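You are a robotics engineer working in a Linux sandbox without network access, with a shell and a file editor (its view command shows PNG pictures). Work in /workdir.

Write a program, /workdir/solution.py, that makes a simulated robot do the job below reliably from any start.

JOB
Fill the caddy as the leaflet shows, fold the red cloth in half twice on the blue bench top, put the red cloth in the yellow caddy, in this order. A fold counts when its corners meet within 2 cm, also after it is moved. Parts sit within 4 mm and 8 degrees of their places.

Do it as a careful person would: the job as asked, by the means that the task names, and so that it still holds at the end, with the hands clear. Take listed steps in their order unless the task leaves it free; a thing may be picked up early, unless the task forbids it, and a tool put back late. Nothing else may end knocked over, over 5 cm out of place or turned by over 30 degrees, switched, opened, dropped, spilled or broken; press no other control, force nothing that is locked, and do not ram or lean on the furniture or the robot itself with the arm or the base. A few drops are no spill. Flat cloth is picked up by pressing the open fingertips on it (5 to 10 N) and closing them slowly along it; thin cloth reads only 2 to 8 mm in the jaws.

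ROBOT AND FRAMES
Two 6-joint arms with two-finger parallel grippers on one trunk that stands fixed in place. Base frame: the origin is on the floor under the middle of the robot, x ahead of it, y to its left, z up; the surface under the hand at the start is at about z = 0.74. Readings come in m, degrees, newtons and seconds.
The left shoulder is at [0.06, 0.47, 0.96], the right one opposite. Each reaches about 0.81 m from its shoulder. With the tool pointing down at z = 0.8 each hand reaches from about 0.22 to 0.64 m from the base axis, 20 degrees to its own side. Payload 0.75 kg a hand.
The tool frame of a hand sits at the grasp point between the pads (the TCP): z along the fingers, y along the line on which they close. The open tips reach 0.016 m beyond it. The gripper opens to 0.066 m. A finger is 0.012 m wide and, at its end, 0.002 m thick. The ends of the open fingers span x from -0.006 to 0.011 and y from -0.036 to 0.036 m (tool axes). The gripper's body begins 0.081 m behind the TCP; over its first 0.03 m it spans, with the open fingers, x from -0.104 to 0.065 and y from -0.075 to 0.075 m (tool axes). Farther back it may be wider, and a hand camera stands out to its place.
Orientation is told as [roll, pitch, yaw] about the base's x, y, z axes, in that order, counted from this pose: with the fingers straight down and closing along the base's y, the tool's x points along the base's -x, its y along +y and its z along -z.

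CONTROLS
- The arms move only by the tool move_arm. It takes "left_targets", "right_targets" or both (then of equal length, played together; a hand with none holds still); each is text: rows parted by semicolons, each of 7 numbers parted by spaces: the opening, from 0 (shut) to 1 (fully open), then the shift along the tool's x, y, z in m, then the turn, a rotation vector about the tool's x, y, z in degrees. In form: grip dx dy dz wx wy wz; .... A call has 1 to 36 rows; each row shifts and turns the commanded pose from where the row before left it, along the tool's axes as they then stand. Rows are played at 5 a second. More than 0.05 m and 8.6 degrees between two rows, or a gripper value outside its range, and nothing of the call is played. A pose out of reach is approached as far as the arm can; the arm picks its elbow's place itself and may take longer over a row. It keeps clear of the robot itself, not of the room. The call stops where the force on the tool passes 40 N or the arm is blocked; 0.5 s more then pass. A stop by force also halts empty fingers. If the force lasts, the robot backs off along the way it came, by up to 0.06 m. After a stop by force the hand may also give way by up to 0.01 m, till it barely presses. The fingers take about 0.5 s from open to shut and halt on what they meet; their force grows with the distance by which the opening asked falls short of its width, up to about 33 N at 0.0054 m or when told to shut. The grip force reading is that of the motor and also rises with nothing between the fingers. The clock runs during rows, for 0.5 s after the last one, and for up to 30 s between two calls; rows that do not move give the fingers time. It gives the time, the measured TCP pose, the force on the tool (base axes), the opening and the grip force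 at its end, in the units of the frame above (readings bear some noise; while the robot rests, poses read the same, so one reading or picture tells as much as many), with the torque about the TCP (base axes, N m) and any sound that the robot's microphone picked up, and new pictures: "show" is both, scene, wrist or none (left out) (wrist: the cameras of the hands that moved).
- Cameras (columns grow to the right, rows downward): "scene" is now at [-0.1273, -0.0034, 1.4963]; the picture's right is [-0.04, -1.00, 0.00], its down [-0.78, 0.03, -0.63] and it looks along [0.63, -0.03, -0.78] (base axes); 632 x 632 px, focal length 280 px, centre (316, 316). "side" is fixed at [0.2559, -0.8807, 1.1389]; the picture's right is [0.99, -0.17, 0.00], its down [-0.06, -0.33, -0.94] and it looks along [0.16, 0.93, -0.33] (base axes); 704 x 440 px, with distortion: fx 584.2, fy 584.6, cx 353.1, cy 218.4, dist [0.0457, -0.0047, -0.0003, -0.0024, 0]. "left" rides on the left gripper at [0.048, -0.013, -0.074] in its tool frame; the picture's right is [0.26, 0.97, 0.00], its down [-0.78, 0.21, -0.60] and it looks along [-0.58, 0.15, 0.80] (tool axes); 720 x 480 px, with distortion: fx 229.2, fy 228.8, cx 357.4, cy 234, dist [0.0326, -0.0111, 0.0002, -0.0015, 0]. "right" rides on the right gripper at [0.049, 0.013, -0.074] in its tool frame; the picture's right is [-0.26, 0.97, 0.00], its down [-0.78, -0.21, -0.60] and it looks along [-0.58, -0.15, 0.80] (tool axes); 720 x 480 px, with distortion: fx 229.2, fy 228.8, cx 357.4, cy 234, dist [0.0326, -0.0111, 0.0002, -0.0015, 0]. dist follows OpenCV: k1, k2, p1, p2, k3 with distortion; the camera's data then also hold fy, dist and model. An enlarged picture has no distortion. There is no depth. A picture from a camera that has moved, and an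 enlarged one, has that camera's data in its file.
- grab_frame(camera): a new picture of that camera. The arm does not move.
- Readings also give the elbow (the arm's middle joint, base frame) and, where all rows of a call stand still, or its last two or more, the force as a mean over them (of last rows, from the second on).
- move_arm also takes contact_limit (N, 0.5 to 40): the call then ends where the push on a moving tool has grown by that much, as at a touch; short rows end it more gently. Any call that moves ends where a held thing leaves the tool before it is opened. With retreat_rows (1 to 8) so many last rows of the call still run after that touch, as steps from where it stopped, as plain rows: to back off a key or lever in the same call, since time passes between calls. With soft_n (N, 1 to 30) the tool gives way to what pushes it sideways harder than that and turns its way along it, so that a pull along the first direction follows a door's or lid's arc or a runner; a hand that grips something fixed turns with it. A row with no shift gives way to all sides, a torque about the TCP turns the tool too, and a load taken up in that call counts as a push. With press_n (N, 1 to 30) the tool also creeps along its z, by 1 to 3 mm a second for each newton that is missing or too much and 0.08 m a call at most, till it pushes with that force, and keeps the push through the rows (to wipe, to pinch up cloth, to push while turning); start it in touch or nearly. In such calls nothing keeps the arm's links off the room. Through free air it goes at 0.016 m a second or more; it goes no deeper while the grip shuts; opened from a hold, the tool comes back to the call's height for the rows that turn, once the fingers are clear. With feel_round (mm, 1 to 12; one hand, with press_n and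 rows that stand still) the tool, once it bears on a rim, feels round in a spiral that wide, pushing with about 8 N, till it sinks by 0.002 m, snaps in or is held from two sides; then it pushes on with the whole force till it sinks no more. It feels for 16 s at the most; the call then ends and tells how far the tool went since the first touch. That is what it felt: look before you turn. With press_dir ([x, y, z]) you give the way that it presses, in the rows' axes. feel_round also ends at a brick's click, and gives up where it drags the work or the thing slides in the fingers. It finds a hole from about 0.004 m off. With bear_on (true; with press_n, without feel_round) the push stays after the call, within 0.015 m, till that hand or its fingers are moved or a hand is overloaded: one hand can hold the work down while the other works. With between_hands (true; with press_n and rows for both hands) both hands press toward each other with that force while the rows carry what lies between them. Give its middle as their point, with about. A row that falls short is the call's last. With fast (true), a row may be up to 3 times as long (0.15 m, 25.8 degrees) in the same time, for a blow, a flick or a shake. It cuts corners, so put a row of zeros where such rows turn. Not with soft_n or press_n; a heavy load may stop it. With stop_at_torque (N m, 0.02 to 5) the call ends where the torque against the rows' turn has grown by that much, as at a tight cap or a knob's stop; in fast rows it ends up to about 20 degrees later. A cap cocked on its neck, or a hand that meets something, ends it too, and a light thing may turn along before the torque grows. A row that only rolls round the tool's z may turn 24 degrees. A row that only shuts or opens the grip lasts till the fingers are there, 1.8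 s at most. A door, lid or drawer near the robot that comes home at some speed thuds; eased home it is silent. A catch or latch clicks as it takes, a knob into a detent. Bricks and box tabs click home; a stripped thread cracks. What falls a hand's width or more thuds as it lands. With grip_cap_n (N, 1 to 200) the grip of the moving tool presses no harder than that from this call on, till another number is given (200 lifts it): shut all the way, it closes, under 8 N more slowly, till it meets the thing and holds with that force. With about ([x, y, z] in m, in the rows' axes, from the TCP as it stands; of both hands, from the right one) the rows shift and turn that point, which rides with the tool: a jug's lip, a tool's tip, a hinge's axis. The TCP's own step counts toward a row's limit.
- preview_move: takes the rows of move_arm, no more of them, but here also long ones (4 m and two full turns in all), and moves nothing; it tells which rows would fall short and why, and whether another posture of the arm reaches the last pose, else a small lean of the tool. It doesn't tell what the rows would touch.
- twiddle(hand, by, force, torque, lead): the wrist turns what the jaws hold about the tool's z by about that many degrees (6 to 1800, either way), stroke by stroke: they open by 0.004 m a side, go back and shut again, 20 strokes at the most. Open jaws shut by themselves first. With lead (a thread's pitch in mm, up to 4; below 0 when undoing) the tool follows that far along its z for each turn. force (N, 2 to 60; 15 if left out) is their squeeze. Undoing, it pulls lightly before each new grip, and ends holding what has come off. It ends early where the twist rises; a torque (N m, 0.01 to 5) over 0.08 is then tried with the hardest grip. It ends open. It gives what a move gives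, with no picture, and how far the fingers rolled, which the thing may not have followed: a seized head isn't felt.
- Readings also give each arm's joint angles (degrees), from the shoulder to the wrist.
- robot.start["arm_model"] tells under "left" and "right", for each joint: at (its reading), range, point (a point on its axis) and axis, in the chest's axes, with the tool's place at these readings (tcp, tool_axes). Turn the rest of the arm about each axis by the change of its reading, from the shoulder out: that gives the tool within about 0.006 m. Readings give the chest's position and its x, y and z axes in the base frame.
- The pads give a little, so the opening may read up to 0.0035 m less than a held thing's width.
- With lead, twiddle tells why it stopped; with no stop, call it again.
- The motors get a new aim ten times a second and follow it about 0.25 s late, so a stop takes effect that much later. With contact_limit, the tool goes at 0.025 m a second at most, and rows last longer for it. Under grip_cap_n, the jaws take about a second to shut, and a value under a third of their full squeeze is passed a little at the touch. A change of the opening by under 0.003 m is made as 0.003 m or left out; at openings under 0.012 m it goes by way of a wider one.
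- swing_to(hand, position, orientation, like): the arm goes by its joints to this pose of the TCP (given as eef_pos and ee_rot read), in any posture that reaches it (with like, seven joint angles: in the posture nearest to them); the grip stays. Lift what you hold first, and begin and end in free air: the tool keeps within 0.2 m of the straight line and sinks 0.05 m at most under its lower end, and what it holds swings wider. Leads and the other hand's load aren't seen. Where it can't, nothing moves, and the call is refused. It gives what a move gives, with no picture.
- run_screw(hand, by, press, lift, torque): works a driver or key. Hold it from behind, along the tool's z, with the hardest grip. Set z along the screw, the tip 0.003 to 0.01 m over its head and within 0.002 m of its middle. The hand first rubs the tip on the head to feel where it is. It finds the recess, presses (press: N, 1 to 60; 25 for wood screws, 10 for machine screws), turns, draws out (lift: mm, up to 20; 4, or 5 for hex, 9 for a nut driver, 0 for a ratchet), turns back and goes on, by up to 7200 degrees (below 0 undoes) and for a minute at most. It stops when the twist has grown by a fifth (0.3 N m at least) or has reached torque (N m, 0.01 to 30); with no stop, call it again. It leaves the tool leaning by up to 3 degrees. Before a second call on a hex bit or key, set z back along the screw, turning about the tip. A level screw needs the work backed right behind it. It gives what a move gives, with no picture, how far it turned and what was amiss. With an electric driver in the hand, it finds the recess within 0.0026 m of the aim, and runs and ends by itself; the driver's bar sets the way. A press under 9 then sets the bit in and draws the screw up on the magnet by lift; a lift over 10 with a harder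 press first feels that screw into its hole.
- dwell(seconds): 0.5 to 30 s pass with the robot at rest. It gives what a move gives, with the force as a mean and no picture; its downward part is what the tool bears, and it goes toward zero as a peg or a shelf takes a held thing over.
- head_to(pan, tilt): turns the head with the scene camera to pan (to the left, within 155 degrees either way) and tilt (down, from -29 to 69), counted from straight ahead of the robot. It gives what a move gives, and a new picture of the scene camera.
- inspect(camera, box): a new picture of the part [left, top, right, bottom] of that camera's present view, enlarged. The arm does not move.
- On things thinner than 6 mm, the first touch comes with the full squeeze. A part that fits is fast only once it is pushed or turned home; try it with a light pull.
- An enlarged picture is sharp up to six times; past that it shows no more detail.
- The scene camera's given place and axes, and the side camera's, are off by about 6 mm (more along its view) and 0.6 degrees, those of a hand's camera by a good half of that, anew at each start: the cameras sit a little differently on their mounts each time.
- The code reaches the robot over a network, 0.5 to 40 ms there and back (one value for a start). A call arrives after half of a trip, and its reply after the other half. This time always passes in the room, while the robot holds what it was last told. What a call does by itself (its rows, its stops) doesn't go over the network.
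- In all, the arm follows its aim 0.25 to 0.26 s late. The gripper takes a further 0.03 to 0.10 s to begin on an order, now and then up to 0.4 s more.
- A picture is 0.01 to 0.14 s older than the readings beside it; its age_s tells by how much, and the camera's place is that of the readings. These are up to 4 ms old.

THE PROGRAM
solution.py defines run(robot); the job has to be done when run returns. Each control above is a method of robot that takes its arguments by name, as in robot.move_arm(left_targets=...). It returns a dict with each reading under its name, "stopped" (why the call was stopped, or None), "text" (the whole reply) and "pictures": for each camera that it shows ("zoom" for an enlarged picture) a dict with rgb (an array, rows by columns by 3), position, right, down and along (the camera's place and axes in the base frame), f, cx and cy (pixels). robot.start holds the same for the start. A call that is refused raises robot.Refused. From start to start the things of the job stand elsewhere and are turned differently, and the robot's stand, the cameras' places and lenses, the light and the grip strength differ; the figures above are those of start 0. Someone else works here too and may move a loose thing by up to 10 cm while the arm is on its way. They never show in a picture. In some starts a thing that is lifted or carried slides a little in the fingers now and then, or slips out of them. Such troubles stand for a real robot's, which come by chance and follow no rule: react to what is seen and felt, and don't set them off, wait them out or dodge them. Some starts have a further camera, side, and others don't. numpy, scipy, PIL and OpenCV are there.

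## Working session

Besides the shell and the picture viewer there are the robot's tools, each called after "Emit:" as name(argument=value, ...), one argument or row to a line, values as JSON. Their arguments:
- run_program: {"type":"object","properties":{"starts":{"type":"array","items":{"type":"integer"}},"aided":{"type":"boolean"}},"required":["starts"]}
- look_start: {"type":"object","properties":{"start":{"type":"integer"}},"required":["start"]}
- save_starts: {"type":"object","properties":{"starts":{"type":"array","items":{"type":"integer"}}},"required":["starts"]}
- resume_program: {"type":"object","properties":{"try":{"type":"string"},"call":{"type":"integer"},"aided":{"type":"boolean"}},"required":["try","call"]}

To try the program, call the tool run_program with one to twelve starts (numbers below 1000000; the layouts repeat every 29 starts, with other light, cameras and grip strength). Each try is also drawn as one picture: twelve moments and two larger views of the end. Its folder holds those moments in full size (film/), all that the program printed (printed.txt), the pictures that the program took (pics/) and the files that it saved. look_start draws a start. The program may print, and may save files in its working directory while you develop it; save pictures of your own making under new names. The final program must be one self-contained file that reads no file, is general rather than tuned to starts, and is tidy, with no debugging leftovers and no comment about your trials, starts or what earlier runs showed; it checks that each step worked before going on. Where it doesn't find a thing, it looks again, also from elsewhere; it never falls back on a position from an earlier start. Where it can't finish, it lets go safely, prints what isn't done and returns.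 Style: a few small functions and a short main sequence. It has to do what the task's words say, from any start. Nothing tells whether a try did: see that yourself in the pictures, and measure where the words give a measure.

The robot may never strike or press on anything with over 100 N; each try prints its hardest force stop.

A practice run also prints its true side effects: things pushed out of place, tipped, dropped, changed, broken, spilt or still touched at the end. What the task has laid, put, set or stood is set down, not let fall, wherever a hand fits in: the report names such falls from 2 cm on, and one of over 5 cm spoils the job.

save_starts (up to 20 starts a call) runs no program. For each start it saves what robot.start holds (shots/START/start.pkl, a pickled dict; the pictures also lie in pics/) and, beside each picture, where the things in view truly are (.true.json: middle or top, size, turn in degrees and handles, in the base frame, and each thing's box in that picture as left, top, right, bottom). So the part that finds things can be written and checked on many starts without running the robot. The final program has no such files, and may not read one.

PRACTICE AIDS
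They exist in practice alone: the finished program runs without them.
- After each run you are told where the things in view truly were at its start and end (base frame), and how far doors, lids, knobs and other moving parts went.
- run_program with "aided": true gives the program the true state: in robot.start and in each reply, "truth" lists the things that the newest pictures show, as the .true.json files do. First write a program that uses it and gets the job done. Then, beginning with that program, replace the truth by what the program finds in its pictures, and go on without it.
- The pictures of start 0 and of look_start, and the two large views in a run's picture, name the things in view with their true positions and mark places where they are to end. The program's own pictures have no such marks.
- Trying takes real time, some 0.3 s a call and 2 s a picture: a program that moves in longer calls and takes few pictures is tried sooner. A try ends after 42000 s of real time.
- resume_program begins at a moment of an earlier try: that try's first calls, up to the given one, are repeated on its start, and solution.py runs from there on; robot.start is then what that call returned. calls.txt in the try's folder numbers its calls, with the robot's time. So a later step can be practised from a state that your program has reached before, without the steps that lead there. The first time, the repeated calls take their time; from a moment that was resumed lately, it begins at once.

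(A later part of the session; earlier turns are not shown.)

```bash
cd /workdir && cat src/c_arm.py
```

```text
# ---------------------------------------------------------------- the arms

JOINTS = [0, 1, 3, 4, 5, 6]
STRETCH = 0.588                     # the wrist's greatest working distance from the shoulder
STIFFNESS = np.array([43, 150, 130, 10, 37, 10])   # of the joints, N m per radian
WRIST = 0.2                         # from the wrist to the TCP


class Arm:
    """One arm. It learns how the true hand differs from the readings and makes up for friction."""

    def __init__(self, cell, side):
        self.cell, self.side = cell, side
        model, chest = cell.reply["arm_model"][side], np.array(cell.reply["chest position"])
        self.pivots = np.array(model["point"])[JOINTS] + chest
        self.axes = unit(np.array(model["axis"])[JOINTS])
        self.zero = rad(model["at"])[JOINTS]
        self.limits = rad(model["range"])[JOINTS]
        self.rest = frame(Rotation.from_matrix(np.transpose(model["tool_axes"])).as_matrix(), model["tcp"] + chest)
        self.shoulder = self.pivots[1]
        self.aim = self.read()
        self.mount = inv(self.aim) @ View(cell.reply["pictures"][side]).told
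        # Errors: six joint offsets, the camera's mount, and the arm's place in the scene camera's frame.
        self.errors = np.zeros(16)
        self.doubt = np.diag(np.square([0.01, 0.012, 0.02, 0.04, 0.03, 0.04, 0.003, 0.003, 0.004,
                                        0.006, 0.006, 0.006, 0.008, 0.008, 0.002, 0.01]))
        self.leaning = np.zeros(6)  # the way each joint moved last
        self.stopped = False
        self.grip = 1.0
        self.held = None            # the pose of a held part in the tool's frame

    def reading(self, name):
        return self.cell.reply[f"{self.side}_{name}"]

    def read(self):
        axes = Rotation.from_euler("xyz", self.reading("ee_rot"), degrees=True).as_matrix()
        return frame(axes @ DOWN, self.reading("eef_pos"))

    def chain(self, angles):
        """The tool's pose at these joint angles, and its Jacobian."""
        pose, pivots, axes = np.eye(4), [], []
        for pivot, axis, spin in zip(self.pivots, self.axes, turn(self.axes * (angles - self.zero)[:, None])):
            pivots.append(apply(pose, pivot))
            axes.append(pose[:3, :3] @ axis)
            pose = pose @ frame(spin, pivot - spin @ pivot)
        pose = pose @ self.rest
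        return pose, np.c_[np.cross(axes, pose[:3, 3] - pivots), axes].T

    def solve(self, goal, angles):
        """Joint angles near the given ones that reach the goal, or come within a centimetre of it."""
        for damping in np.repeat([1e-6, 1e-3], 30):
            pose, jacobian = self.chain(angles)
            miss = gap(pose, goal)
            if norm(miss) < 2e-5:
                return angles
            step = np.linalg.solve(jacobian.T @ jacobian + damping * np.eye(6), jacobian.T @ miss)
            angles = angles + step * min(1, 0.3 / norm(step))
        if norm(miss) > 0.01:
            raise Trouble(f"the {self.side} hand can't reach {goal[:3, 3].round(2)}")
        return angles

    def angles(self):
        return self.solve(self.read(), rad(self.reading("joint angles"))[JOINTS])

    def stand(self, errors):
        return frame(turn(UP * errors[15]), errors[12:15] + self.shoulder) @ frame(origin=-self.shoulder)

    def hand(self, angles=None, errors=None):
        """The true pose of the tool."""
        errors = self.errors if errors is None else errors
        return self.stand(errors) @ self.chain((self.angles() if angles is None else angles) + errors[:6])[0]

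    def tip(self):
        return (self.hand() @ TIP)[:3, 3]

    def eye(self, angles=None, errors=None):
        """The true pose of the hand's camera."""
        return self.hand(angles, errors) @ self.mount @ nudge((self.errors if errors is None else errors)[6:12])

    def motors(self, goal, near):
        """The joint readings at which the tool truly is at the goal."""
        return self.solve(inv(self.stand(self.errors)) @ goal, near + self.errors[:6]) - self.errors[:6]

    def learn(self, mismatch, noise):
        """Update the errors so that a measurement's mismatch shrinks (a Kalman step)."""
        miss, slope = slopes(mismatch, self.errors)
        gain = self.doubt @ slope.T @ inv(slope @ self.doubt @ slope.T + noise)
        self.errors = self.errors - gain @ miss
        self.doubt = self.doubt - gain @ slope @ self.doubt + np.diag([1e-6] * 6 + [0] * 10)

    def learn_eye(self, eye, information):
        angles = self.angles()
        self.learn(lambda errors: twist(inv(eye) @ self.eye(angles, errors)),
                   inv(information + np.eye(6)) + np.diag(np.repeat([0.0008, 0.0025], 3) ** 2))

    def lag(self, angles, leaning):
        """How far the joints rest from their aims, by weight and by friction."""
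        lever = norm(self.chain(angles)[0][:2, 3] - self.shoulder[:2]) - 0.05 * abs(np.sin(angles[[1, 2, 4]].sum()))
        sag = np.array([0, 2.8 * lever, 0.35, 0, 0, 0])
        return rad(sag - leaning * np.array([0.13, 0.15 + 1.8 * lever, 0.55, 0.2, 0.3, 0.25]))

    def bearing(self, point):
        return heading(point - self.shoulder)

    def stretch(self, pose):
        return norm(pose[:3, 3] - WRIST * pose[:3, 2] - self.shoulder)

    def reaches(self, pose):
        return self.stretch(pose) <= STRETCH

    def least_tilt(self, point):
        """The least lean from straight down with which the tool reaches a point (inf: it can't)."""
        return next((tilt for tilt in rad(np.arange(0, 71, 2))
                     if self.reaches(tool_pose(point, self.bearing(point), tilt))), np.inf)

    def raised(self, pose, height):
        """A pose lifted by some height, and drawn toward the shoulder as far as the arm needs."""
        pose = shifted(pose, UP * height)
        while not self.reaches(pose):
            pose = shifted(pose, -0.005 * along(self.bearing(pose[:3, 3])))
        return pose

    def eased(self, pose):
        """A pose leaned about its fingertips as far as the arm needs to reach it."""
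        axis = unit(np.cross(pose[:3, 2], pose[:3, 3] - self.shoulder))
        for angle in rad(np.arange(70)):
            if self.reaches(leaned(pose, axis * angle)):
                return leaned(pose, axis * angle)
        raise Trouble(f"the {self.side} hand can't reach {pose[:3, 3].round(2)}")

    def aims(self, path):
        """The poses to command so that the tool truly follows a path."""
        angles = self.angles()
        bias = 0 if self.stopped else angles - self.solve(self.aim, angles) - self.lag(angles, self.leaning)
        aims = []
        for pose in path:
            ahead = self.motors(pose, angles)
            self.leaning = np.where(np.abs(ahead - angles) > rad(0.04), np.sign(ahead - angles), self.leaning)
            angles = ahead
            aims.append(self.chain(angles - self.lag(angles, self.leaning) - bias)[0])
        return aims

    def move(self, *goals, **options):
        return self.cell.move({self: goals}, **options)

    def settle(self, goal, within=0.002, tries=4):
        for _ in range(tries):
            if norm(gap(self.hand(), goal) * np.repeat([1, 0.1], 3)) < within:
                break
            self.move(goal)

    def jaws(self, *openings, **options):
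        """Work the fingers, one row for each opening, while the tool stays."""
        return self.cell.play({self: [(self.aim, opening) for opening in openings]}, **options)

    def loaded(self, aim, force):
        """The aim with which the soft joints push by a further force."""
        angles = self.solve(aim, self.angles())
        return self.chain(angles + force @ self.chain(angles)[1][:3] / STIFFNESS)[0]

    def press(self, pose, newtons):
        """Bear down on a surface with the fingertips of a pose, learning its height. Gives the aim without the push."""
        for attempt in range(5):
            self.settle(shifted(pose, UP * 0.012), 0.003)
            self.move(pose, step=0.004)
            light = self.aim
            self.touched=self.hand() #DEV
            self.cell.play({self: [(self.loaded(light, -UP * newtons * share), self.grip) for share in (0.4, 0.7, 1, 1)]})
            angles, before = self.angles(), self.hand()
            self.learn(lambda errors: ((self.hand(angles, errors) - pose) @ TIP)[2:3, 3], [[0.001 ** 2]])
            if abs(before[2, 3] - pose[2, 3]) < 0.0025:
                return light
            self.cell.play({self: [(light, self.grip)]})
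        raise Trouble(f"the {self.side} hand doesn't find the bench")

    def creep(self, point, shift):
        """Shift a point of the tool by a few millimetres, without reversing the shoulder or elbow.
        Gives the shift that is due."""
        angles = self.angles()
        pose, jacobian = self.chain(angles + self.errors[:6])
        lever = jacobian[:3] + np.cross(jacobian[3:].T, pose[:3, :3] @ point).T
        step = np.linalg.solve(jacobian, [0, 0, shift[2], 0, 0, 0])
        onward = np.where(np.isin(range(6), (1, 2)) & (step * self.leaning < 0), 0, step)
        if abs(lever[2] @ onward) > 0.4 * abs(shift[2]):
            step = onward
        step[[0, 4]] += np.linalg.solve(lever[:2, [0, 4]], (shift - lever @ step)[:2])
        before, self.leaning = self.leaning, np.where(np.abs(step) > rad(0.03), np.sign(step), self.leaning)
        slack = 0.8 * (self.lag(angles, before) - self.lag(angles, self.leaning))
        self.cell.play({self: [(self.chain(self.solve(self.aim, angles) + step + slack)[0], self.grip)]})
        return lever @ step

    def posture(self, goal):
        """The joint readings for a pose, with the elbow up and all joints within their ranges."""
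        side = 1 if self.side == "left" else -1
        bearing = self.bearing(goal[:3, 3])
        spin = (bearing - heading(goal[:3, 1]) + 1.5 * np.pi) % (2 * np.pi) - np.pi
        angles = self.motors(goal, np.array([-side * bearing, 0.4, 1.3, 0, 1.2, -side * spin]))
        if np.any(np.abs(angles - self.limits.mean(1)) > np.diff(self.limits)[:, 0] / 2 - rad(4)):
            raise Trouble(f"the {self.side} arm has no posture for {goal[:3, 3].round(2)}")
        return angles

    def swing(self, goal):
        """Go through free air to a pose, by the joints; this also tells the arm's aim anew."""
        angles = self.posture(goal)
        self.leaning = np.sign(angles - self.angles())
        aim = self.chain(angles - self.lag(angles, self.leaning))[0]
        euler = Rotation.from_matrix(aim[:3, :3] @ DOWN).as_euler("xyz", degrees=True)
        try:
            self.cell.call("swing_to", hand=self.side, position=aim[:3, 3].tolist(), orientation=euler.tolist(),
                           like=np.insert(np.degrees(angles), 2, 0).tolist())
            self.aim, self.stopped = aim, False
        except self.cell.robot.Refused:
            self.carry(goal)

    def carry(self, goal):
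        """Go gently to a pose by the joints, never below the lower end."""
        start, end = self.angles(), self.posture(goal)
        count = int(np.abs(end - start).max() / rad(5)) + 2
        path = [self.hand(angles) for angles in np.linspace(start, end, count)]
        low = min(path[0][2, 3], goal[2, 3])
        self.move(*(shifted(pose, UP * max(0, low - pose[2, 3])) for pose in path[1:]))

    def park(self):
        side = 1 if self.side == "left" else -1
        aside = tool_pose((0.27, 0.62 * side, 1.08), rad(35 * side))
        if norm(gap(self.hand(), aside)[:3]) > 0.05:
            self.swing(aside)

    def look(self, points=None):
        """A picture of the hand's camera, enlarged on the points if any are given."""
        view = self.cell.picture(self.side, self.eye(), points)
        view.pose = self.eye()
        return view

    def sight(self, points=None):
        """Measure the camera's pose on the caddy and learn from it."""
        view, caddy = self.look(points), self.cell.caddy
        if self.doubt[3:6, 3:6].trace() > 1e-3:
            spins = turn(rad(list(itertools.product(range(-8, 9), range(-8, 9), range(-6, 7, 2)))))
            seen = best_overlap(view, np.array([view.pose @ frame(s) @ inv(view.pose) @ caddy for s in spins]))
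            view.pose = caddy @ inv(seen) @ view.pose
        view.pose, information, met = fit_caddy(view, caddy)
        print('calib',self.side,met.sum()) #DEV
        if met.sum() < 80:
            return None
        self.learn_eye(view.pose, information)
        return view


def short_rows(rows):
    """Each arm's list of (pose, opening), with long steps cut into those that a call allows."""
    short, aims = {arm: [] for arm in rows}, [arm.aim for arm in rows]
    for row in zip(*rows.values()):
        steps = [gap(aim, pose) for aim, (pose, _) in zip(aims, row)]
        parts = 1 + int(max(max(norm(step[:3]) / 0.049, norm(step[3:]) / rad(8.4)) for step in steps))
        for arm, aim, (pose, opening) in zip(rows, aims, row):
            short[arm] += [(blend(aim, pose, (i + 1) / parts), opening) for i in range(parts)]
        aims = [pose for pose, _ in row]
    return short


def row_text(aim, rows):
    steps = [twist(inv(a) @ b) * np.repeat([1, 180 / np.pi], 3) for a, b in itertools.pairwise([aim, *(pose for pose, _ in rows)])]
    return ";".join(" ".join(f"{value:.5f}" for value in [opening, *step]) for step, (_, opening) in zip(steps, rows))


class Cell:
    """The robot and what it knows of the bench."""

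    def __init__(self, robot):
        self.robot, self.reply = robot, robot.start
        self.lenses = {name: View(picture) for name, picture in robot.start["pictures"].items()}
        self.left, self.right = self.arms = [Arm(self, side) for side in ("left", "right")]
        self.scene_error = np.eye(4)
        self.caddy, self.brink = None, np.inf   # the caddy's pose, and the y of the bench's left edge

    def call(self, control, **arguments):
        reply = getattr(self.robot, control)(**arguments)
        if "left_eef_pos" in reply:
            self.reply = reply
        return reply

    def picture(self, camera, pose, points):
        if points is None:
            return View(self.call("grab_frame", camera=camera)["pictures"][camera])
        self.lenses[camera].pose = pose
        return View(self.call("inspect", camera=camera, box=self.lenses[camera].box(points))["pictures"]["zoom"])

    def scene(self, points=None):
        """A picture of the scene camera, enlarged on the points if any are given."""
        view = self.picture("scene", self.scene_error @ self.lenses["scene"].told, points)
        view.pose = self.scene_error @ view.told
        return view

    def clear(self):
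        """Take the empty hands out of the scene camera's view."""
        for arm in self.arms:
            if arm.grip > 0:
                arm.park()

    def turn_head(self, pan):
        """Turn the scene camera, which keeps the error of its mount. Gives its picture."""
        before, view = self.lenses["scene"].told, View(self.call("head_to", pan=pan, tilt=50)["pictures"]["scene"])
        self.scene_error = view.told @ inv(before) @ self.scene_error @ before @ inv(view.told)
        self.lenses["scene"], view.pose = view, self.scene_error @ view.told
        return view

    def play(self, rows, **options):
        """Command each arm's list of (pose, opening). Cloth that gathers in the fingers can end a call
        as if it had left them; then the rest is played anew."""
        for _ in range(20):
            rows = short_rows(rows)
            count = min(36, *map(len, rows.values()))
            reply = self.call("move_arm", **options,
                              **{f"{arm.side}_targets": row_text(arm.aim, rows[arm][:count]) for arm in rows})
            stop = reply["stopped"]
            for arm in rows:
                aim, arm.grip = rows[arm][count - 1]
                arm.aim, arm.stopped = arm.read() if stop else aim, bool(stop)
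            if stop and ("left the tool" not in stop or any(arm.held is not None for arm in rows)):
                raise Trouble(stop)
            done = min(int(re.search(r"\d+", stop)[0]), count) - 1 if stop else count
            rows = {arm: todo[done:] for arm, todo in rows.items()}
            if not all(rows.values()):
                return
        raise Trouble("the cloth keeps slipping")

    def move(self, goals, step=0.035, **options):
        """Take arms together along straight lines through their lists of true poses."""
        paths, starts = {arm: [] for arm in goals}, [arm.hand() for arm in goals]
        for ends in zip(*goals.values()):
            steps = [gap(a, b) for a, b in zip(starts, ends)]
            parts = 1 + int(max(max(norm(s[:3]) / step, norm(s[3:]) / rad(7)) for s in steps))
            for arm, a, b in zip(goals, starts, ends):
                paths[arm] += [blend(a, b, (i + 1) / parts) for i in range(parts)]
            starts = ends
        return self.play({arm: [(aim, arm.grip) for aim in arm.aims(path)] for arm, path in paths.items()}, **options)


def caddy_corners(caddy, margin=0.0):
    return apply(caddy, list(itertools.product((-0.13 - margin, 0.13 + margin), (-0.124 - margin, 0.124 + margin), (0, RIM))))


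def survey(cell):
    """Find the caddy, and level the scene camera on it."""
    cell.clear()
    seen, met = find_caddy(cell.scene(caddy_corners(find_caddy(cell.turn_head(0))[0], 0.04)))
    cell.caddy = on_bench(seen[:3, 3], heading(seen[:, 0]))
    cell.scene_error = cell.caddy @ inv(seen) @ cell.scene_error


def calibrate(arm):
    """Look at the caddy from several postures to learn the arm's errors."""
    middle = arm.cell.caddy[:3, 3]
    bearing = arm.bearing(middle)
    distance = norm((middle - arm.shoulder)[:2])
    for height, back, swerve, spin in ((0.28, 0.1, 0, 0), (0.2, 0.06, 0.12, -50), (0.2, 0.06, -0.12, 50), (0.24, 0.2, 0, 0)):
        point = arm.shoulder + along(bearing + swerve) * min(distance - back, 0.6 - back)
        point[2] = BENCH + height
        tilt = np.clip(np.arctan2(norm((middle - point)[:2]), height) - rad(30), 0, rad(30))
        pose = tool_pose(point, heading(middle - point), tilt) @ frame(turn(UP * rad(spin)))
        arm.swing(pose)
        arm.sight(caddy_corners(arm.cell.caddy, 0.04) if arm.doubt[3:6, 3:6].trace() < 1e-3 else None)
```

```bash
cd /workdir && cat src/f_fold.py
```

```text
# ---------------------------------------------------------------- handling the cloth

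EX, EY = np.eye(3)[:2]
CREASE = 0.023                      # how much cloth stands above the fingertips in a pinch
OVERHANG = 0.034                    # how far the cloth is slid over the bench's edge


def box_round(points, margin):
    return list(itertools.product(*zip(points.min(0) - margin, points.max(0) + margin)))


def see_cloth(cell):
    """The cloth in an enlarged scene picture, with the arms aside."""
    cell.clear()
    view = cell.scene(box_round(Cloth(cell.turn_head(20)).outline, 0.04))
    cloth_truth(cell,'see',Cloth(view)) #DEV
    return Cloth(view)


def hover(arm, pose, cloth):
    """Go over a pose on the cloth, and measure the hand's place on the cloth's outline."""
    arm.swing(arm.eased(shifted(pose, UP * 0.13)))
    arm.jaws(1)
    eye, information, met = cloth.fit(arm.look())
    print('sight',arm.side,met.sum(),len(met),(gap(arm.eye(),eye)*U).round(1)) #DEV
    if met.sum() < 25 or norm(gap(arm.eye(), eye)[:3]) > 0.025:
        raise Trouble("the cloth isn't where it was")
    arm.doubt[[12, 13], [12, 13]] += 0.003 ** 2
    arm.learn_eye(eye, information)


def rise(arm):
    """Take the push off the bench and go up."""
    arm.cell.play({arm: [(shifted(arm.aim, UP * lift), arm.grip) for lift in (0.02, 0.04)]})
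    arm.move(arm.eased(shifted(arm.hand(), UP * 0.1)))


def slide(arm, cloth, start, *goals):
    """Press the open fingertips on the cloth and slide it along the bench."""
    hover(arm, start, cloth)
    arm.press(start, 4)
    arm.move(*goals, step=0.015, press_n=7)
    say(arm,'slid',goals[-1]) #DEV
    rise(arm)


def clench(cell, arms):
    """Shut the fingers on cloth; where they halt with a weak grip, shut them anew."""
    cell.play({arm: [(arm.aim, 0)] for arm in arms})
    for slack in (0.03, 0.05, 0.015, 0.08):
        weak = [arm for arm in arms if arm.reading("gripper_force") < 14]
        if weak:
            print('FIRM',[(a.reading('finger_gap'),a.reading('gripper_force')) for a in weak]) #DEV
            cell.play({arm: [(arm.aim, arm.reading("finger_gap") / 0.066 + slack), (arm.aim, 0)] for arm in weak})


def slip_out(arm, way):
    """Let go of cloth that lies on the lower finger: that one stays, then slides out along a way."""
    across = arm.hand()[:3, 1] * np.sign(arm.hand()[2, 1])
    arm.cell.play({arm: [(shifted(arm.aim, across * 0.033 * x), x) for x in (0.2, 0.3, 0.4)]})
    hand = arm.hand()
    arm.move(*(arm.eased(shifted(hand, way * out + UP * up)) for out, up in ((0.035, 0.004), (0.055, 0.03), (0.06, 0.12))),
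             step=0.015)


# ---------------------------------------------------------------- the first fold

def pinch_pose(arm, point, yaw):
    """The pose for a pinch that leans no more than the arm needs."""
    poses = (tip_pose(point, yaw, tilt) for tilt in rad(np.arange(V['tilt'] if arm.side=='right' else 6, V['most'], 2)))
    return next((pose for pose in poses if arm.stretch(pose) < 0.572), None)


def fold_place(cell, cloth):
    """Where the middle of the cloth is to lie: both hands reach it, and the right one stays clear of the caddy."""
    tall = max(seat(cell.caddy, part)[1, 3] for part in PARTS)
    right = max(0.0, caddy_corners(cell.caddy)[:, 1].max() + 0.04, tall + 0.13)
    return np.array([np.clip(cloth.middle[0] - 0.02, 0.395, 0.41), right + cloth.width / 2, BENCH + 0.001])


def draw_near(cell, cloth):
    """Slide the flat cloth by its right edge to where the right hand reaches it."""
    start = cloth.rim(cloth.middle, -cloth.leftward) + cloth.leftward * 0.03 - UP * 0.001
    goal = fold_place(cell, cloth) - EY * (cloth.width / 2 - 0.03)
    slide(cell.left, cloth, tip_pose(start, heading(-cloth.leftward)), tip_pose(goal, -np.pi / 2))


def middle_poses(cell, cloth):
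    """For each hand, its pose for a pinch at its end of the cloth's middle line; None if out of reach."""
    poses = {}
    for arm, near, far, side in ((cell.left, 0, 3, 1), (cell.right, 1, 2, -1)):
        outward = cloth.leftward * side
        point = cloth.corners[far] + unit(cloth.corners[near] - cloth.corners[far]) * (cloth.depth / 2 + V['off'])
        point = cloth.rim(point - outward * 0.03, outward) - outward * 0.019 - UP * 0.001
        poses[arm] = pinch_pose(arm, point, heading(-outward))
    return poses


def nip(cell, poses):
    """Press the open fingertips on the cloth and close them slowly along it."""
    light = {}
    for arm, pose in poses.items():
        arm.jaws(0.7)
        light[arm] = arm.press(pose, 8)
        print('press',arm.side[0],mm(arm.touched[:3,3]-pose[:3,3]),mm(arm.hand()[:3,3]-pose[:3,3])) #DEV
    A=ab(cell,poses) #DEV
    cell.play({arm: [(shifted(arm.aim, -UP * 0.0002 * (i % 2)), x) for i, x in enumerate(np.linspace(0.635, 0.18, 8))]
               for arm in poses})
    cell.play({arm: [(light[arm], 0.18), (shifted(light[arm], UP * 0.0005), 0.18)] for arm in poses})
    clench(cell, poses)
    pinch_note(cell,poses,A) #DEV


def smooth(cell):
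    """Undo the pinch: the fingers open along the cloth, pressing it flat."""
    cell.play({arm: [(shifted(arm.loaded(arm.aim, -UP * 6), UP * 0.0002 * (i % 2)), x)
                     for i, x in enumerate(np.linspace(0, 0.85, 12))] for arm in cell.arms})
    for arm in cell.arms:
        rise(arm)


def pinch_middle(cell):
    """Pinch the cloth up at both ends of its middle line. Gives the cloth as it lay, and the poses of the hands."""
    for attempt in range(8):
        cloth = see_cloth(cell)
        poses = middle_poses(cell, cloth)
        if any(pose is None for pose in poses.values()):
            draw_near(cell, cloth)
            continue
        for arm, pose in poses.items():
            hover(arm, pose, cloth)
        cell.cloth=cloth #DEV
        nip(cell, poses)
        if min(arm.reading("finger_gap") for arm in poses) >= 0.0017 and attempt>=V['skip']:
            return cloth, poses
        smooth(cell)
    raise Trouble("the fingers don't get hold of the cloth's middle")


def first_fold(cell):
    """Lift the cloth by its middle line, so that it hangs in two halves, and lay it down toward the robot."""
    cloth, poses = pinch_middle(cell)
    left, right = ((pose @ TIP)[:3, 3] for pose in poses.values())
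    start = frame(turn(UP * heading(np.cross(left - right, UP))), (left + right) / 2)
    half = cloth.depth / 2
    hang, goal = half - CREASE, frame(origin=fold_place(cell, cloth) - EX * (half / 2 - CREASE))
    drag = hang + 0.03

    def go(*stops):
        cell.move({arm: [arm.eased(line @ nudge([-x, 0, z, 0, -rad(roll), 0]) @ inv(start) @ poses[arm])
                         for line, x, z, roll in stops] for arm in poses}, step=0.02)

    top = shifted(goal, EX * drag)
    go((start, 0, 0.02, 0), (start, 0, half / 2, 0), (blend(start, top, 0.1), 0, half, 0),
       *((blend(start, top, share), 0, half + 0.02, 0) for share in (0.25, 0.5, 0.75, 1)))
    cloth_truth(cell,'up',pic=True) #DEV
    go(*((goal, -drag * (1 - share), height, 15 * share) for share, height in
         ((0, hang + 0.005), (0.25, hang - 0.02), (0.45, hang * 0.68), (0.65, hang * 0.44), (0.85, hang * 0.2), (1, 0.008))))
    cell.play({arm: [(arm.aim, 0.25), (arm.aim, 0.45)] for arm in poses})
    go((goal, 0.04, 0.012, 15), (goal, 0.045, 0.04, 15), (goal, 0.04, 0.13, 15))


# ---------------------------------------------------------------- gripping the cloth at the bench's edge

def turn_cloth(cell):
    """Turn the twice folded cloth round on the spot, so that its open corner becomes the near left one."""
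    cloth = see_cloth(cell)
    middle = cloth.middle + UP * 0.003
    slide(cell.left, cloth, tip_pose(middle, heading(cloth.leftward)),
          *(tip_pose((0.42, *middle[1:]), yaw) for yaw in (0, -np.pi / 2)))


def slide_out(cell, left, right, x):
    """Slide the folded cloth till its left side hangs over the bench's left edge, and its middle is at x.

    left and right are the corners of its open side. What hangs over droops, so it is measured from the right one.
    Gives the cloth, a frame at that left corner, and the length of the side.
    """
    cloth = see_cloth(cell)
    length = (cloth.corner(left) - cloth.corner(right)) @ cloth.leftward
    for _ in range(4):
        way = cloth.near_line()
        corner = on_bench(cloth.corner(right) + way * length, heading(way) - np.pi / 2)
        across = apply(inv(corner), cloth.middle)[0]
        xs = cloth.middle[0] + np.outer([-1, 1], cloth.depth / 2 + np.arange(0.015, 0.04, 0.002)).ravel()
        cell.brink = find_brink(cloth.view if corner[1, 3] > cell.brink - 0.02 else cell.scene(), xs,
                                np.arange(corner[1, 3] - 0.09, 1.1, 0.001))
        goal = on_bench((x - across, cell.brink + OVERHANG))
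        print('edge',round(cell.brink,3),(gap(goal,corner)*U).round(1)[[0,1,5]],round(length,3)); inF(cell,'edge',corner) #DEV
        if np.all(np.abs(gap(goal, corner)[[0, 1, 5]]) < (0.02, 0.005, rad(4))):
            return cloth, corner, length
        touch = tip_pose((across, -OVERHANG - 0.03, 0.003), -np.pi / 2)
        slide(cell.left, cloth, corner @ touch, goal @ touch)
        cloth = see_cloth(cell)
    raise Trouble("the cloth doesn't slide to the bench's edge")


def take_by_faces(arm, cloth, shut, outward):
    """Grip all the overhanging layers from above and below. The lower finger comes in from `outward`,
    and rises to the fingertips of the pose `shut` as the jaws close."""
    def opened(back, height, opening):
        return shifted(shut, outward * back + UP * height + shut[:3, 1] * np.sign(shut[2, 1]) * opening / 2)

    hover(arm, opened(1, -0.026, 0.066), cloth)
    arm.move(arm.eased(opened(1, -0.026, 0.066)), step=0.02)
    arm.move(opened(0, -0.026, 0.066), step=0.015)
    arm.settle(opened(0, -0.026, 0.066))
    say(arm,'under',opened(0, -0.026, 0.066)) #DEV
    heights, openings = np.linspace((-0.026, 0.066), (0.002, 0.016), 9)[1:].T
    aims = arm.aims([opened(0, height, opening) for height, opening in zip(heights, openings)])
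    arm.cell.play({arm: list(zip(aims, openings / 0.066))})
    arm.jaws(0)
    clench(arm.cell, [arm])
    say(arm,'shut',opened(0,.002,.016)); cloth_truth(arm.cell,'shut',pic=True); intool(arm) #DEV


# ---------------------------------------------------------------- the second fold

def second_fold(cell):
    """Take the left end of the once folded cloth by its faces and lay it over on the right end."""
    arm, (cloth, strip, length) = cell.left, slide_out(cell, 3, 2, 0.375)
    half = length / 2
    arm_length = half - V['tab']

    def over(across, height, roll, drift=np.zeros(3)):
        point = (-V['gx'], -half - across * arm_length, height * arm_length)
        return arm.eased(shifted(strip @ tip_pose(point, 0, 0, rad(roll)), drift))

    hover(arm, over(1, 0, 45), cloth)
    landing = arm.errors
    take_by_faces(arm, cloth, over(-1, 0, -45), strip[:3, 1] * 0.035)
    if arm.reading("finger_gap") < 0.0018:
        raise Trouble("the fingers haven't got both layers of the cloth")
    arm.move(over(-0.97, 0.08, -45), over(-0.88, 0.22, -45), over(-0.6, 0.55, -26), over(-0.3, 0.8, -12), over(0, 0.92, 0), step=0.02)
    print('switch',(gap(arm.hand(),arm.hand(None,landing))*U).round(1)); inF(cell,'apex',strip,1) #DEV
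    arm.errors = landing
    arm.move(over(0.3, 0.8, 18), over(0.55, 0.57, 36), over(0.75, 0.38, 45), step=0.02)
    drift = cloth.corner(1, cell.scene(box_round(cloth.corners[1:2], 0.05))) - cloth.corner(1)
    print('drift',mm(drift),round(half*2,3)); inF(cell,'mid',strip) #DEV
    drift = drift + strip[:3, :3] @ [V['ex'], V['ey'], 0]
    arm.move(over(0.96, 0.16, 45, drift), over(1, 0.09, 45, drift), step=0.015)
    arm.settle(over(1, 0.09, 45, drift), 0.002, 2)
    say(arm,'laid',over(1,.09,45,drift)); inF(cell,'laid',strip,1); intool(arm) #DEV
    slip_out(arm, -strip[:3, 1])
    arm.park(); inF(cell,'fold2',strip,1) #DEV


# ---------------------------------------------------------------- putting the cloth in the caddy

def lay_in(cell):
    """Lift the folded cloth by its open corner, let it hang, and lay it out in the caddy's bay."""
    arm, (cloth, packet, width) = cell.left, slide_out(cell, 0, 1, 0.42)
    size = np.array([cloth.depth, -width, 0])
    take_by_faces(arm, cloth, packet @ tip_pose((0.03, -0.024, 0), rad(45), 0, -rad(45)), packet[:3, :3] @ along(rad(160)) * 0.055)
    if arm.reading("finger_gap") < 0.003:
        raise Trouble("the fingers haven't got all the layers of the cloth")
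    held = inv(packet) @ arm.hand() @ TIP
    way, length = unit((size - held[:3, 3]) * [1, 1, 0]), norm((size - held[:3, 3])[:2]) - 0.008

    def over(corner, onward, height, lean):
        axes = turn(np.cross(way, UP) * rad(lean)) @ held[:3, :3]
        return arm.eased(corner @ frame(axes, held[:3, 3] * [1, 1, 0] + (way * onward + UP * height) * length) @ inv(TIP))

    arm.move(*(over(packet, *stop) for stop in ((0, 0.05, 0), (0.085, 0.25, 0), (0.25, 0.55, -5), (0.47, 0.8, -10),
                                                 (0.68, 0.97, -15), (0.76, 1.2, -17))), step=0.02)
    cloth_truth(cell,'hang',pic=True); intool(arm) #DEV
    survey(cell)
    place = cell.caddy @ frame(origin=np.array([-0.028, 0, FLOOR]) - size / 2)
    if V.get('bench'): place=on_bench((.4,.16))@frame(origin=-size/2) #DEV
    arm.move(shifted(over(packet, 0.76, 1.55, -17), -EY * 0.1), over(place, 0.3, 1.55, -17), over(place, 0.8, 1.45, -17),
             over(place, 0.82, 1.1, -17))
    cloth_truth(cell,'over',pic=True,F=place) #DEV
    arm.move(*(over(place, onward, height, -17) for onward, height in
               ((0.8, 0.98), (0.72, 0.9), (0.55, 0.72), (0.33, 0.5), (0.13, 0.27), (0, 0.07))), step=0.015)
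    say(arm,'laid',over(place,0,.07,-17)); cloth_truth(cell,'laid',pic=True,F=place) #DEV
    slip_out(arm, -place[:3, :3] @ way)
    arm.park(); cloth_truth(cell,'in',pic=True,F=place) #DEV
```

```bash
cd /workdir && cat src/b_item.py src/d_fill.py
```

```text
# ---------------------------------------------------------------- the parts

Part = collections.namedtuple("Part", "name cap body height radius shoulder cap_radius cap_foot grip label")
BOTTLE = (0.085, 0.0177, 0.06, 0.0135, 0.07, 0.087, 0.053)
PEN = (0.125, 0.0067, 0.1, 0.0077, 0.1, 0.114, None)
PARTS = [*(Part(colour, colour, "white", *BOTTLE) for colour in ("purple", "blue", "green", "red")),
         Part("spirit", "black", "black", 0.089, 0.0124, 0.062, 0.0095, 0.072, 0.089, 0.038),
         Part("thermometer", "orange", "grey", *PEN), Part("marker", "black", "black", *PEN)]

PALETTE = [                         # how things show, in shade and in gloss
    ("bench", 130, 155, 180), ("bench", 158, 176, 200), ("white", 215, 215, 215), ("grey", 115, 120, 132),
    ("black", 55, 52, 56), ("black", 85, 84, 90), ("yellow", 200, 175, 50), ("yellow", 235, 225, 150),
    ("yellow", 160, 130, 30), ("orange", 225, 135, 50), ("orange", 230, 160, 95), ("purple", 170, 88, 208),
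    ("blue", 70, 125, 215), ("blue", 105, 155, 230), ("green", 80, 187, 117), ("red", 217, 86, 85),
    ("red", 225, 135, 133)]


def colours(view):
    """For each pixel, the name of the nearest colour of the palette; the bench sets the white balance."""
    def tone(rgb):
        return np.log(np.asarray(rgb) + 12) @ [[1.6, 0, 0.15], [-1.6, 1, 0.15], [0, -1, 0.15]]

    ahead = view.on_plane(np.indices(view.rgb.shape[:2])[::-1].transpose(1, 2, 0), BENCH)[..., 0]
    bench = view.rgb[(view.rgb[..., 2] > 1.1 * view.rgb[..., 0] + 5) & (ahead > 0.25) & (ahead < 0.85)]
    gains = PALETTE[0][1:] / np.median(bench, 0) if len(bench) else np.ones(3)
    tones = tone(view.rgb * np.sqrt(gains * gains.mean()))
    return np.array([name for name, *_ in PALETTE])[np.argmin([norm(tones - tone(rgb), axis=2) for _, *rgb in PALETTE], 0)]


def coverage(view, mask, poses, heights, widths):
    """For each pose of a part, the share of points at these heights and sideways offsets that fall on the mask."""
    feet, axes = poses[:, None, :3, 3], poses[:, None, :3, 2]
    sides = unit(np.cross(axes, feet - view.pose[:3, 3]))
    height, width = np.array(list(itertools.product(heights, widths))).T[..., None]
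    return np.nan_to_num(sample(mask.astype(np.float32), view.pixel(feet + axes * height + sides * width))).mean(1)


def likeness(view, masks, part, poses):
    """For each pose, how well the colours on and round the part's cap and body fit, from 0 to 1."""
    def share(which, heights, widths):
        return coverage(view, masks[which], poses, heights, widths)

    cap, body = np.linspace(part.cap_foot, part.height, 4), np.linspace(part.height - 0.08, part.cap_foot - 0.025, 5)
    inside, outside = np.array([-0.7, 0, 0.7]), np.array([-1, 1])
    return (share(0, cap, inside * part.cap_radius) * (0.4 + 0.6 * share(1, body, inside * part.radius))
            * (1 - share(0, cap, outside * (part.cap_radius + 0.004)))
            * (1 - share(0, [part.height + 1.5 * part.cap_radius + 0.004], inside * part.cap_radius) / 2)
            * (1 - share(1, body, outside * (part.radius + 0.004))))


def find_part(view, part):
    """The likeliest poses of a part that stands or lies in a picture, best first."""
    tones = colours(view)
    masks, found = (tones == part.cap, tones == part.body), []
    pixels = np.argwhere(masks[0][::2, ::2])[:, ::-1] * 2
    for axes in [np.eye(3)] + [turn(UP * yaw) @ turn([0, np.pi / 2, 0]) for yaw in rad(np.arange(0, 360, 10))]:
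        reach = axes[:, 2] * (part.cap_foot + part.height) / 2
        feet = view.on_plane(pixels, BENCH + 0.002 + max(reach[2], part.radius)) - reach
        feet = feet[(feet[:, 0] > 0.17) & (feet[:, 0] < 0.8)][:30000]
        if len(feet):
            poses = np.tile(frame(axes), (len(feet), 1, 1))
            poses[:, :3, 3] = feet
            scores = likeness(view, masks, part, poses) * (1 if axes[2, 2] > 0.5 else 0.5)
            for _ in range(3):
                found.append((scores.max(), poses[scores.argmax()]))
                scores = scores * (norm(feet - feet[scores.argmax()], axis=1) > 0.03)
    return [(score, pose) for score, pose in sorted(found, key=lambda fit: -fit[0])[:4] if score > 0.15]


def part_edges(part, eye):
    """Short edges on a part's outline and under its cap, seen from a point; all in the part's frame."""
    facing, edges = heading(eye), []
    for radius, low, high in ((part.radius, 0.001, part.shoulder), (part.cap_radius, part.cap_foot, part.height - 0.001)):
        half = np.arccos(min(radius / norm(eye[:2]), 1))
        for side, z in itertools.product((-half, half), np.arange(low + 0.002, high - 0.002, 0.002)):
            edges.append([along(facing + side) * radius + UP * (z + end) for end in (0, 0.0005)])
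        rims = [(low, eye[2] > 0 or low > 0.001)] + [(high, eye[2] < high)] * (low > 0.001)
        for z, near in rims:
            for angle in np.linspace(-half, half, 20) if near else np.linspace(half, 2 * np.pi - half, 28):
                edges.append([along(facing + angle + end) * radius + UP * z for end in (-0.02, 0.02)])
    return np.transpose(edges, (1, 0, 2))


def contrast(before, after):
    """Over 1 where two colours differ clearly."""
    return norm(before - after, axis=-1) / (0.0125 * (before + after).mean(-1) + 2)


def fit_part(view, part, pose, spread):
    """A part's pose (origin at its foot) fitted to a picture, and the share of its edges that were met.

    The spread bounds the shift of its top and its lean from the given pose.
    """
    edges = part_edges(part, apply(inv(pose), view.pose[:3, 3])) - UP * part.height
    smooth, blurred = (cv2.GaussianBlur(view.rgb, (0, 0), sigma) for sigma in (1, 2.5))
    steps = np.random.default_rng(0).uniform(-1, 1, (3000, 6)) * np.r_[spread, 0]
    tops = pose @ frame(origin=UP * part.height) @ np.array([nudge(step) for step in steps])
    middle, normal = middles(view.pixel(apply_each(tops, edges[:, ::2])))
    scores = np.nansum(np.minimum(contrast(sample(blurred, middle + 2 * normal), sample(blurred, middle - 2 * normal)), 6), 1)

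    def strength(pixels):
        rows = sample(smooth, pixels)
        return np.log2(1 + contrast(rows[:, :-4], rows[:, 4:]))

    fits = []
    for top in tops[np.argsort(-scores)[:6]]:
        x, _, met = fit_edges(lambda x: view.pixel(apply(top @ nudge(np.r_[x, 0]), edges)), strength,
                              np.array(spread) / 2, (10, 6, 4, 3, 3))
        fits.append((top @ nudge(np.r_[x, 0]) @ frame(origin=-UP * part.height), met.mean()))
    return max(fits, key=lambda fit: fit[1])


def label_heading(view, part, foot):
    """The way that a standing bottle's label faces, or None if it is hidden."""
    angles = heading(view.pose[:3, 3] - foot) + rad(np.arange(-70, 71))
    ring = foot + np.array([along(angle) for angle in angles]) * part.radius
    rows = UP * np.linspace(-0.0025, 0.0025, 6)[:, None, None]
    band, plain = (sample(view.rgb.min(2), view.pixel(ring + rows + UP * z)) for z in (part.label, 0.0635))
    printed = np.nan_to_num(np.abs(band - plain.mean(0)).max(0))
    level = max(0.5 * np.percentile(printed, 92), 30)
    ways = angles[70] + rad(np.arange(-135, 136))
    scores = (np.abs(ways[:, None] - angles) <= rad(65)) @ np.clip(printed / level - 1, -0.5, 0.5)
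    return ways[scores > scores.max() - 0.01].mean() if scores.max() > 6 else None
# ---------------------------------------------------------------- filling the caddy

CARRY = 0.135                       # how far a part is lifted to pass over the others


def corners_round(part, pose, margin):
    reach = part.radius + margin
    return apply(pose, list(itertools.product((-reach, reach), (-reach, reach), (-0.01, part.height + 0.005))))


def seat(caddy, part):
    """A part's pose in its hole; its x is the way that the label faces."""
    return caddy @ frame(turn(UP * -np.pi / 2), (*HOLES[part.name][:2], FLOOR))


def grasp(part, foot, yaw, tilt):
    return tool_pose(foot + UP * part.grip, yaw, tilt)


def work_area(cell):
    y = cell.caddy[1, 3]
    return np.array(list(itertools.product((0.2, 0.7), (y - 0.36, y + 0.5), (BENCH, BENCH + 0.12))))


def overview(cell):
    """A scene picture of the work area; if the caddy has been moved, it is found anew."""
    cell.clear()
    view, corners = cell.scene(work_area(cell)), caddy_corners(cell.caddy)
    eye, _, met = fit_caddy(view, cell.caddy, (0.003, 0.005))
    keep('over',view,cell.right,PARTS[0],T=dict(TRUTH),G=getattr(cell,'G',None)) #DEV
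    print('over',met.sum(),np.abs(view.pixel(corners, eye) - view.pixel(corners)).max().round(1)) #DEV
    if met.sum() < 80 or np.abs(view.pixel(corners, eye) - view.pixel(corners)).max() > 3:
        survey(cell)
        view = cell.scene(work_area(cell))
    return view


def seated(cell, part):
    """Whether a part's cap shows where it belongs."""
    goal = seat(cell.caddy, part)
    view = cell.scene(corners_round(part, goal, 0.03))
    cover = coverage(view, colours(view) == part.cap, goal[None],
                     np.linspace(part.cap_foot + 0.003, part.height, 5), np.linspace(-0.6, 0.6, 5) * part.cap_radius)
    print('seated',part.name,cover,err(cell,part,goal)) #DEV
    return cover[0] > 0.3


def lookouts(cell, view):
    """Pictures to search in, each with its camera: the scene's, then the hands' from above."""
    yield view, cell.scene
    for arm, y in ((cell.right, cell.caddy[1, 3]), (cell.left, cell.caddy[1, 3] + 0.35)):
        point = np.array([0.3, np.clip(y, arm.shoulder[1] - 0.4, arm.shoulder[1] + 0.4), 1.1])
        arm.swing(tool_pose(point, 0, rad(15)))
        yield arm.look(work_area(cell)), arm.look
        arm.park()


def locate(cell, view, part):
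    """A part's pose, and whether the way that its label faces is known."""
    for view, camera in lookouts(cell, view):
        for score, pose in find_part(view, part):
            close = camera(corners_round(part, pose, 0.03))
            standing = pose[2, 2] > 0.5
            pose, share = fit_part(close, part, pose, (0.012, 0.012, 0.003, 0.003, 0.003) if standing else
                                   (0.008, 0.008, 0.012, 0.1, 0.1))
            keep('cand',close,cell.right,part,fit=pose,G=getattr(cell,'G',None)) #DEV
            print('cand',part.name,round(score,2),round(share,2),standing,pose[:3,3]) #DEV
            if share > 0.47 and not standing:
                raise Trouble(f"the {part.name} is lying")
            if share > 0.47:
                way = label_heading(close, part, pose[:3, 3]) if part.label else 0
                hidden = heading(pose[:3, 3] - close.pose[:3, 3])
                return frame(turn(UP * (hidden if way is None else way)), pose[:3, 3]), way is not None
    raise Trouble(f"the {part.name} isn't in view")


def awkwardness(arm, part, foot, yaw, tilt):
    """How awkward it is to hold a standing part in this way; inf if the arm can't."""
    pose = grasp(part, foot, yaw, tilt)
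    swerve, stretch = np.arccos(np.cos(yaw - arm.bearing(foot))), arm.stretch(shifted(pose, UP * 0.04))
    if swerve > rad(160) - 2 * tilt * (tilt > rad(20)) or stretch > STRETCH:
        return np.inf
    to_eye = unit(((pose @ arm.mount)[:3, 3] - foot)[:2])
    ways = [(seat(arm.cell.caddy, other)[:3, 3] - foot)[:2] for other in PARTS[:PARTS.index(part)]]
    hidden = any(norm(way) < 0.055 and unit(way) @ to_eye > 0.7 for way in ways)
    return tilt + swerve * (0.05 + tilt) + 10 * max(0, stretch - 0.555) + hidden * (0.1 if part.label else 1)


def plan(arm, part, pose, goal, tilts, slack):
    """The least awkward way to take a part and set it down within `slack` of the goal's turn:
    (awkwardness, tilt, yaw to take, yaw to set down)."""
    yaws, spin = rad(np.arange(0, 360, 10)), heading(goal[:, 0]) - heading(pose[:, 0])
    amiss = np.where(np.cos(yaws[:, None] - yaws) < np.cos(slack) - 1e-6, np.inf, 0)
    ways = []
    for tilt in rad(tilts):
        taking, setting = (np.array([awkwardness(arm, part, at[:3, 3], yaw + more, tilt) for yaw in yaws])
                           for at, more in ((pose, 0), (goal, spin)))
        costs = taking[:, None] + setting + amiss
        i, j = np.unravel_index(costs.argmin(), costs.shape)
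        ways.append((costs[i, j], tilt, yaws[i], yaws[j] + spin))
    return min(ways)


def free_spots(cell, view):
    """Points of the bench and of the caddy's bay with nothing near them."""
    tones = colours(view)
    bench = np.array(list(itertools.product(np.arange(0.28, 0.56, 0.02), np.arange(-0.7, 0.3, 0.02), [BENCH])))
    bay = apply(cell.caddy, list(itertools.product((-0.09, -0.06, -0.03), (-0.08, -0.04, 0, 0.04, 0.08), [FLOOR])))
    round_them = [along(angle) * reach for angle in rad(np.arange(0, 360, 20)) for reach in (0.01, 0.022, 0.034)]
    return np.concatenate([spots[sample(np.float32(tones == colour), view.pixel(spots[:, None] + round_them)).min(1) > 0.5]
                           for spots, colour in ((bench, "bench"), (bay, "yellow"))])


def choose_move(cell, spots, part, pose, known):
    """Arm, goal and way: into the hole if that can be done, else to a better place on the bench."""
    goal, foot = seat(cell.caddy, part), pose[:3, 3]
    for arm in (cell.right, cell.left) * known:
        way = plan(arm, part, pose, goal, range(0, 31, 5), 0 if part.label else np.pi)
        if way[0] < np.inf and (arm is cell.right or arm.stretch(grasp(part, goal[:3, 3], way[3], way[1])) < 0.56):
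            return arm, goal, way
    top = UP * (part.grip + 0.04)
    arm = min(cell.arms, key=lambda arm: arm.least_tilt(foot + top) + (arm is cell.left) * 0.1)
    leans = np.array([(max(arm.least_tilt(at + top) for at in (foot, spot)), cell.right.least_tilt(spot + top)) for spot in spots])
    costs = leans.sum(1) + np.abs(norm(spots - cell.right.shoulder, axis=1) - 0.47) + 0.2 * norm(spots - foot, axis=1)
    for i in np.argsort(costs)[:np.isfinite(costs).sum()]:
        goal = frame(turn(UP * heading(cell.lenses["scene"].told[:3, 3] - spots[i])), spots[i])
        way = plan(arm, part, pose, goal, np.degrees(leans[i, 0]) + np.arange(0, 7, 2), np.pi if known else 1)
        if way[0] < np.inf:
            return arm, goal, way
    raise Trouble(f"no arm can move the {part.name}")


def take(arm, part, pose, yaw, tilt):
    """Grip a standing part by its cap and lift it."""
    hover = grasp(part, pose[:3, 3], yaw, tilt) @ frame(origin=(0, 0, -0.055))
    arm.swing(arm.raised(hover, 0.06))
    arm.grip = 2 * part.cap_radius / 0.066 + 0.33
    arm.move(hover)
    view = arm.look(corners_round(part, pose, 0.025))
    seen, share = fit_part(view, part, pose, (0.015, 0.015, 0.009, 0.02, 0.02))
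    keep('take',view,arm,part,fit=seen,guess=pose) #DEV
    print('take',part.name,arm.side,round(share,2),(gap(pose,seen)*U).round(1)) #DEV
    if share < 0.45:
        raise Trouble(f"the {part.name} is no longer there")
    goal = grasp(part, seen[:3, 3] + (seen[:3, 2] - UP) * part.grip, yaw, tilt)
    arm.move(goal @ frame(origin=(0, 0, -0.012)), step=0.02)
    arm.settle(goal, 0.0025, 3)
    arm.jaws(0, 0, grip_cap_n=25)
    say(arm,'shut',goal) #DEV
    if not 2 * part.cap_radius - 0.005 < arm.reading("finger_gap") < 2 * part.radius + 0.004:
        raise Trouble(f"the fingers missed the {part.name}")
    hand = arm.hand()
    arm.held = inv(hand) @ frame(pose[:3, :3], seen[:3, 3])
    arm.move(shifted(hand, UP * 0.034), arm.raised(hand, CARRY), step=0.015)


def sight_held(arm, part, sightings, points=()):
    """Measure how the part lies in the fingers, in a picture that also holds the points.
    Reflections and edges behind it can mislead, so the sighting nearest to the others counts."""
    hand = arm.hand()
    view = arm.look([*corners_round(part, hand @ arm.held, 0.02), *points])
    pose, share = fit_part(view, part, hand @ arm.held, (0.004, 0.004, 0.004, 0.03, 0.03))
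    slid, more = fit_part(view, part, hand @ arm.held, (0.008, 0.008, 0.015, 0.25, 0.25))
    print('held',round(share,2),round(more,2),(twist(inv(hand@arm.held)@pose)*U).round(1),(twist(inv(hand@arm.held)@slid)*U).round(1),'foot',(apply(inv(hand),pose[:3,3])*1e3).round(1)) #DEV
    keep('held',view,arm,part,fit=pose,guess=hand@arm.held) #DEV
    if max(share, more) < 0.45:
        raise Trouble(f"the {part.name} isn't seen in the fingers")
    if more > share + 0.12:
        sightings.clear()
        pose = slid
    sightings.insert(0, inv(hand) @ pose)
    arm.held = min(sightings, key=lambda held: sum(norm((held - other)[:3, 3]) for other in sightings))
    return view


def sight_hole(arm, part, sightings):
    """Look at the held part over the caddy. Gives its seat, as the arm would go to it."""
    caddy = arm.cell.caddy
    view = sight_held(arm, part, sightings, corners_round(part, seat(caddy, part), 0.04)[::2] + UP * RIM)
    eye, _, met = fit_caddy(view, caddy)
    print('hole',met.sum(),(gap(view.pose,eye)*U).round(1)) #DEV
    if met.sum() < 40:
        raise Trouble(f"the hole for the {part.name} isn't in sight")
    return seat(view.pose @ inv(eye) @ caddy, part)


def upright(arm, goal, yaw):
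    """The tool's pose, at about that yaw, that stands the held part on the goal."""
    pose = goal @ inv(arm.held)
    return goal @ frame(turn(UP * (yaw + np.pi / 2 - heading(pose[:, 1])))) @ inv(arm.held)


def lower(arm, goal, mouth):
    """Lower the held part's foot to the goal, or till it meets something; it is brought dead on line
    at the height of the hole's mouth. Gives the height that is left."""
    lagging, foot = 0, (arm.hand() @ arm.held)[:3, 3]
    for _ in range(40):
        miss, height = goal[:3, 3] - foot, foot[2] - goal[2, 3]
        if height < 0.001 or lagging > 0.0045:
            break
        inside = height < mouth - 0.005
        off_line = 0 < height - mouth < 0.005 and norm(miss[:2]) > 0.0006 and lagging < 0.002
        drop = min(height, 0.005) if inside else 0 if off_line else 0.002
        due = foot + arm.creep(arm.held[:3, 3], np.r_[miss[:2] * (0 if inside else 0.8), -drop])
        foot = (arm.hand() @ arm.held)[:3, 3]
        lagging = max(0, 0.9 * lagging + foot[2] - due[2])
        print('  low',((foot-goal[:3,3])*1e3).round(1),drop,round(lagging*1e3,1),arm.reading('force')) #DEV
    return foot[2] - goal[2, 3]


def let_go(arm):
    """Open a little and withdraw."""
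    arm.jaws(*(np.linspace(0.003, 0.011, 3) + min(arm.reading("finger_gap"), 0.055)) / 0.066)
    arm.held, hand = None, arm.hand()
    arm.move(arm.raised(hand, 0.035), arm.raised(hand, 0.09), step=0.015)


def insert(arm, part, yaw):
    """Put the held part into its hole."""
    goal, mouth = seat(arm.cell.caddy, part), RIM - FLOOR
    arm.carry(arm.raised(upright(arm, goal, yaw), CARRY))
    for attempt in range(4):
        sightings = [arm.held]
        for height in (0.055, 0.035 - 0.004 * attempt, 0.012):
            arm.move(arm.raised(upright(arm, goal, yaw), mouth + height), step=0.015)
            goal = sight_hole(arm, part, sightings)
        left = lower(arm, goal, mouth)
        print('left',part.name,round(left*1e3,1)) #DEV
        if left < 0.012:
            return let_go(arm)
        arm.move(arm.raised(arm.hand(), 0.03), step=0.01)
    raise Trouble(f"the {part.name} doesn't go into its hole")


def stand(arm, part, goal, yaw):
    """Stand the held part on the bench."""
    arm.carry(arm.raised(upright(arm, goal, yaw), CARRY))
    sightings = [arm.held]
    for height in (0.05, 0.025):
        arm.move(arm.raised(upright(arm, goal, yaw), height), step=0.015)
        with contextlib.suppress(Trouble):
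            sight_held(arm, part, sightings)
    arm.move(shifted(upright(arm, goal, yaw), UP * 0.014), step=0.015)
    lower(arm, shifted(goal, UP * -0.02), -1)
    let_go(arm)


def recover(arm, part, spots):
    """After a mishap: stand what the hand still holds on a free spot, and withdraw."""
    hand = arm.hand()
    if arm.held is None or arm.reading("finger_gap") < 0.008:
        return let_go(arm)
    arm.move(arm.raised(hand, 0.034), arm.raised(hand, 0.08), step=0.015)
    for spot in sorted(spots, key=lambda spot: norm(spot - hand[:3, 3])):
        if arm.reaches(shifted(upright(arm, frame(origin=spot), arm.bearing(spot)), UP * 0.04)):
            return stand(arm, part, frame(origin=spot), arm.bearing(spot))
    raise Trouble(f"there is no place to put the {part.name} down")


def stow(cell, part):
    """Bring a part into its hole, by way of the bench where it has to be turned or handed over."""
    view = overview(cell)
    for _ in range(7):
        spots, (pose, known) = free_spots(cell, view), locate(cell, view, part)
        print('loc',part.name,pose[:3,3],known,err(cell,part,pose)) #DEV
        arm, goal, (_, tilt, yaw, end_yaw) = choose_move(cell, spots, part, pose, known)
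        print('plan',arm.side,goal[:3,3],np.degrees([tilt,yaw,end_yaw]).round()) #DEV
        direct = np.allclose(goal, seat(cell.caddy, part))
        try:
            take(arm, part, pose, yaw, tilt)
            insert(arm, part, end_yaw) if direct else stand(arm, part, goal, end_yaw)
        except Trouble as trouble:
            print(f"{trouble}; trying again")
            recover(arm, part, spots)
        view = overview(cell)
        if direct and seated(cell, part):
            return
    raise Trouble(f"the {part.name} isn't in its hole")


def fill(cell):
    for part in PARTS:
        stow(cell, part)
```

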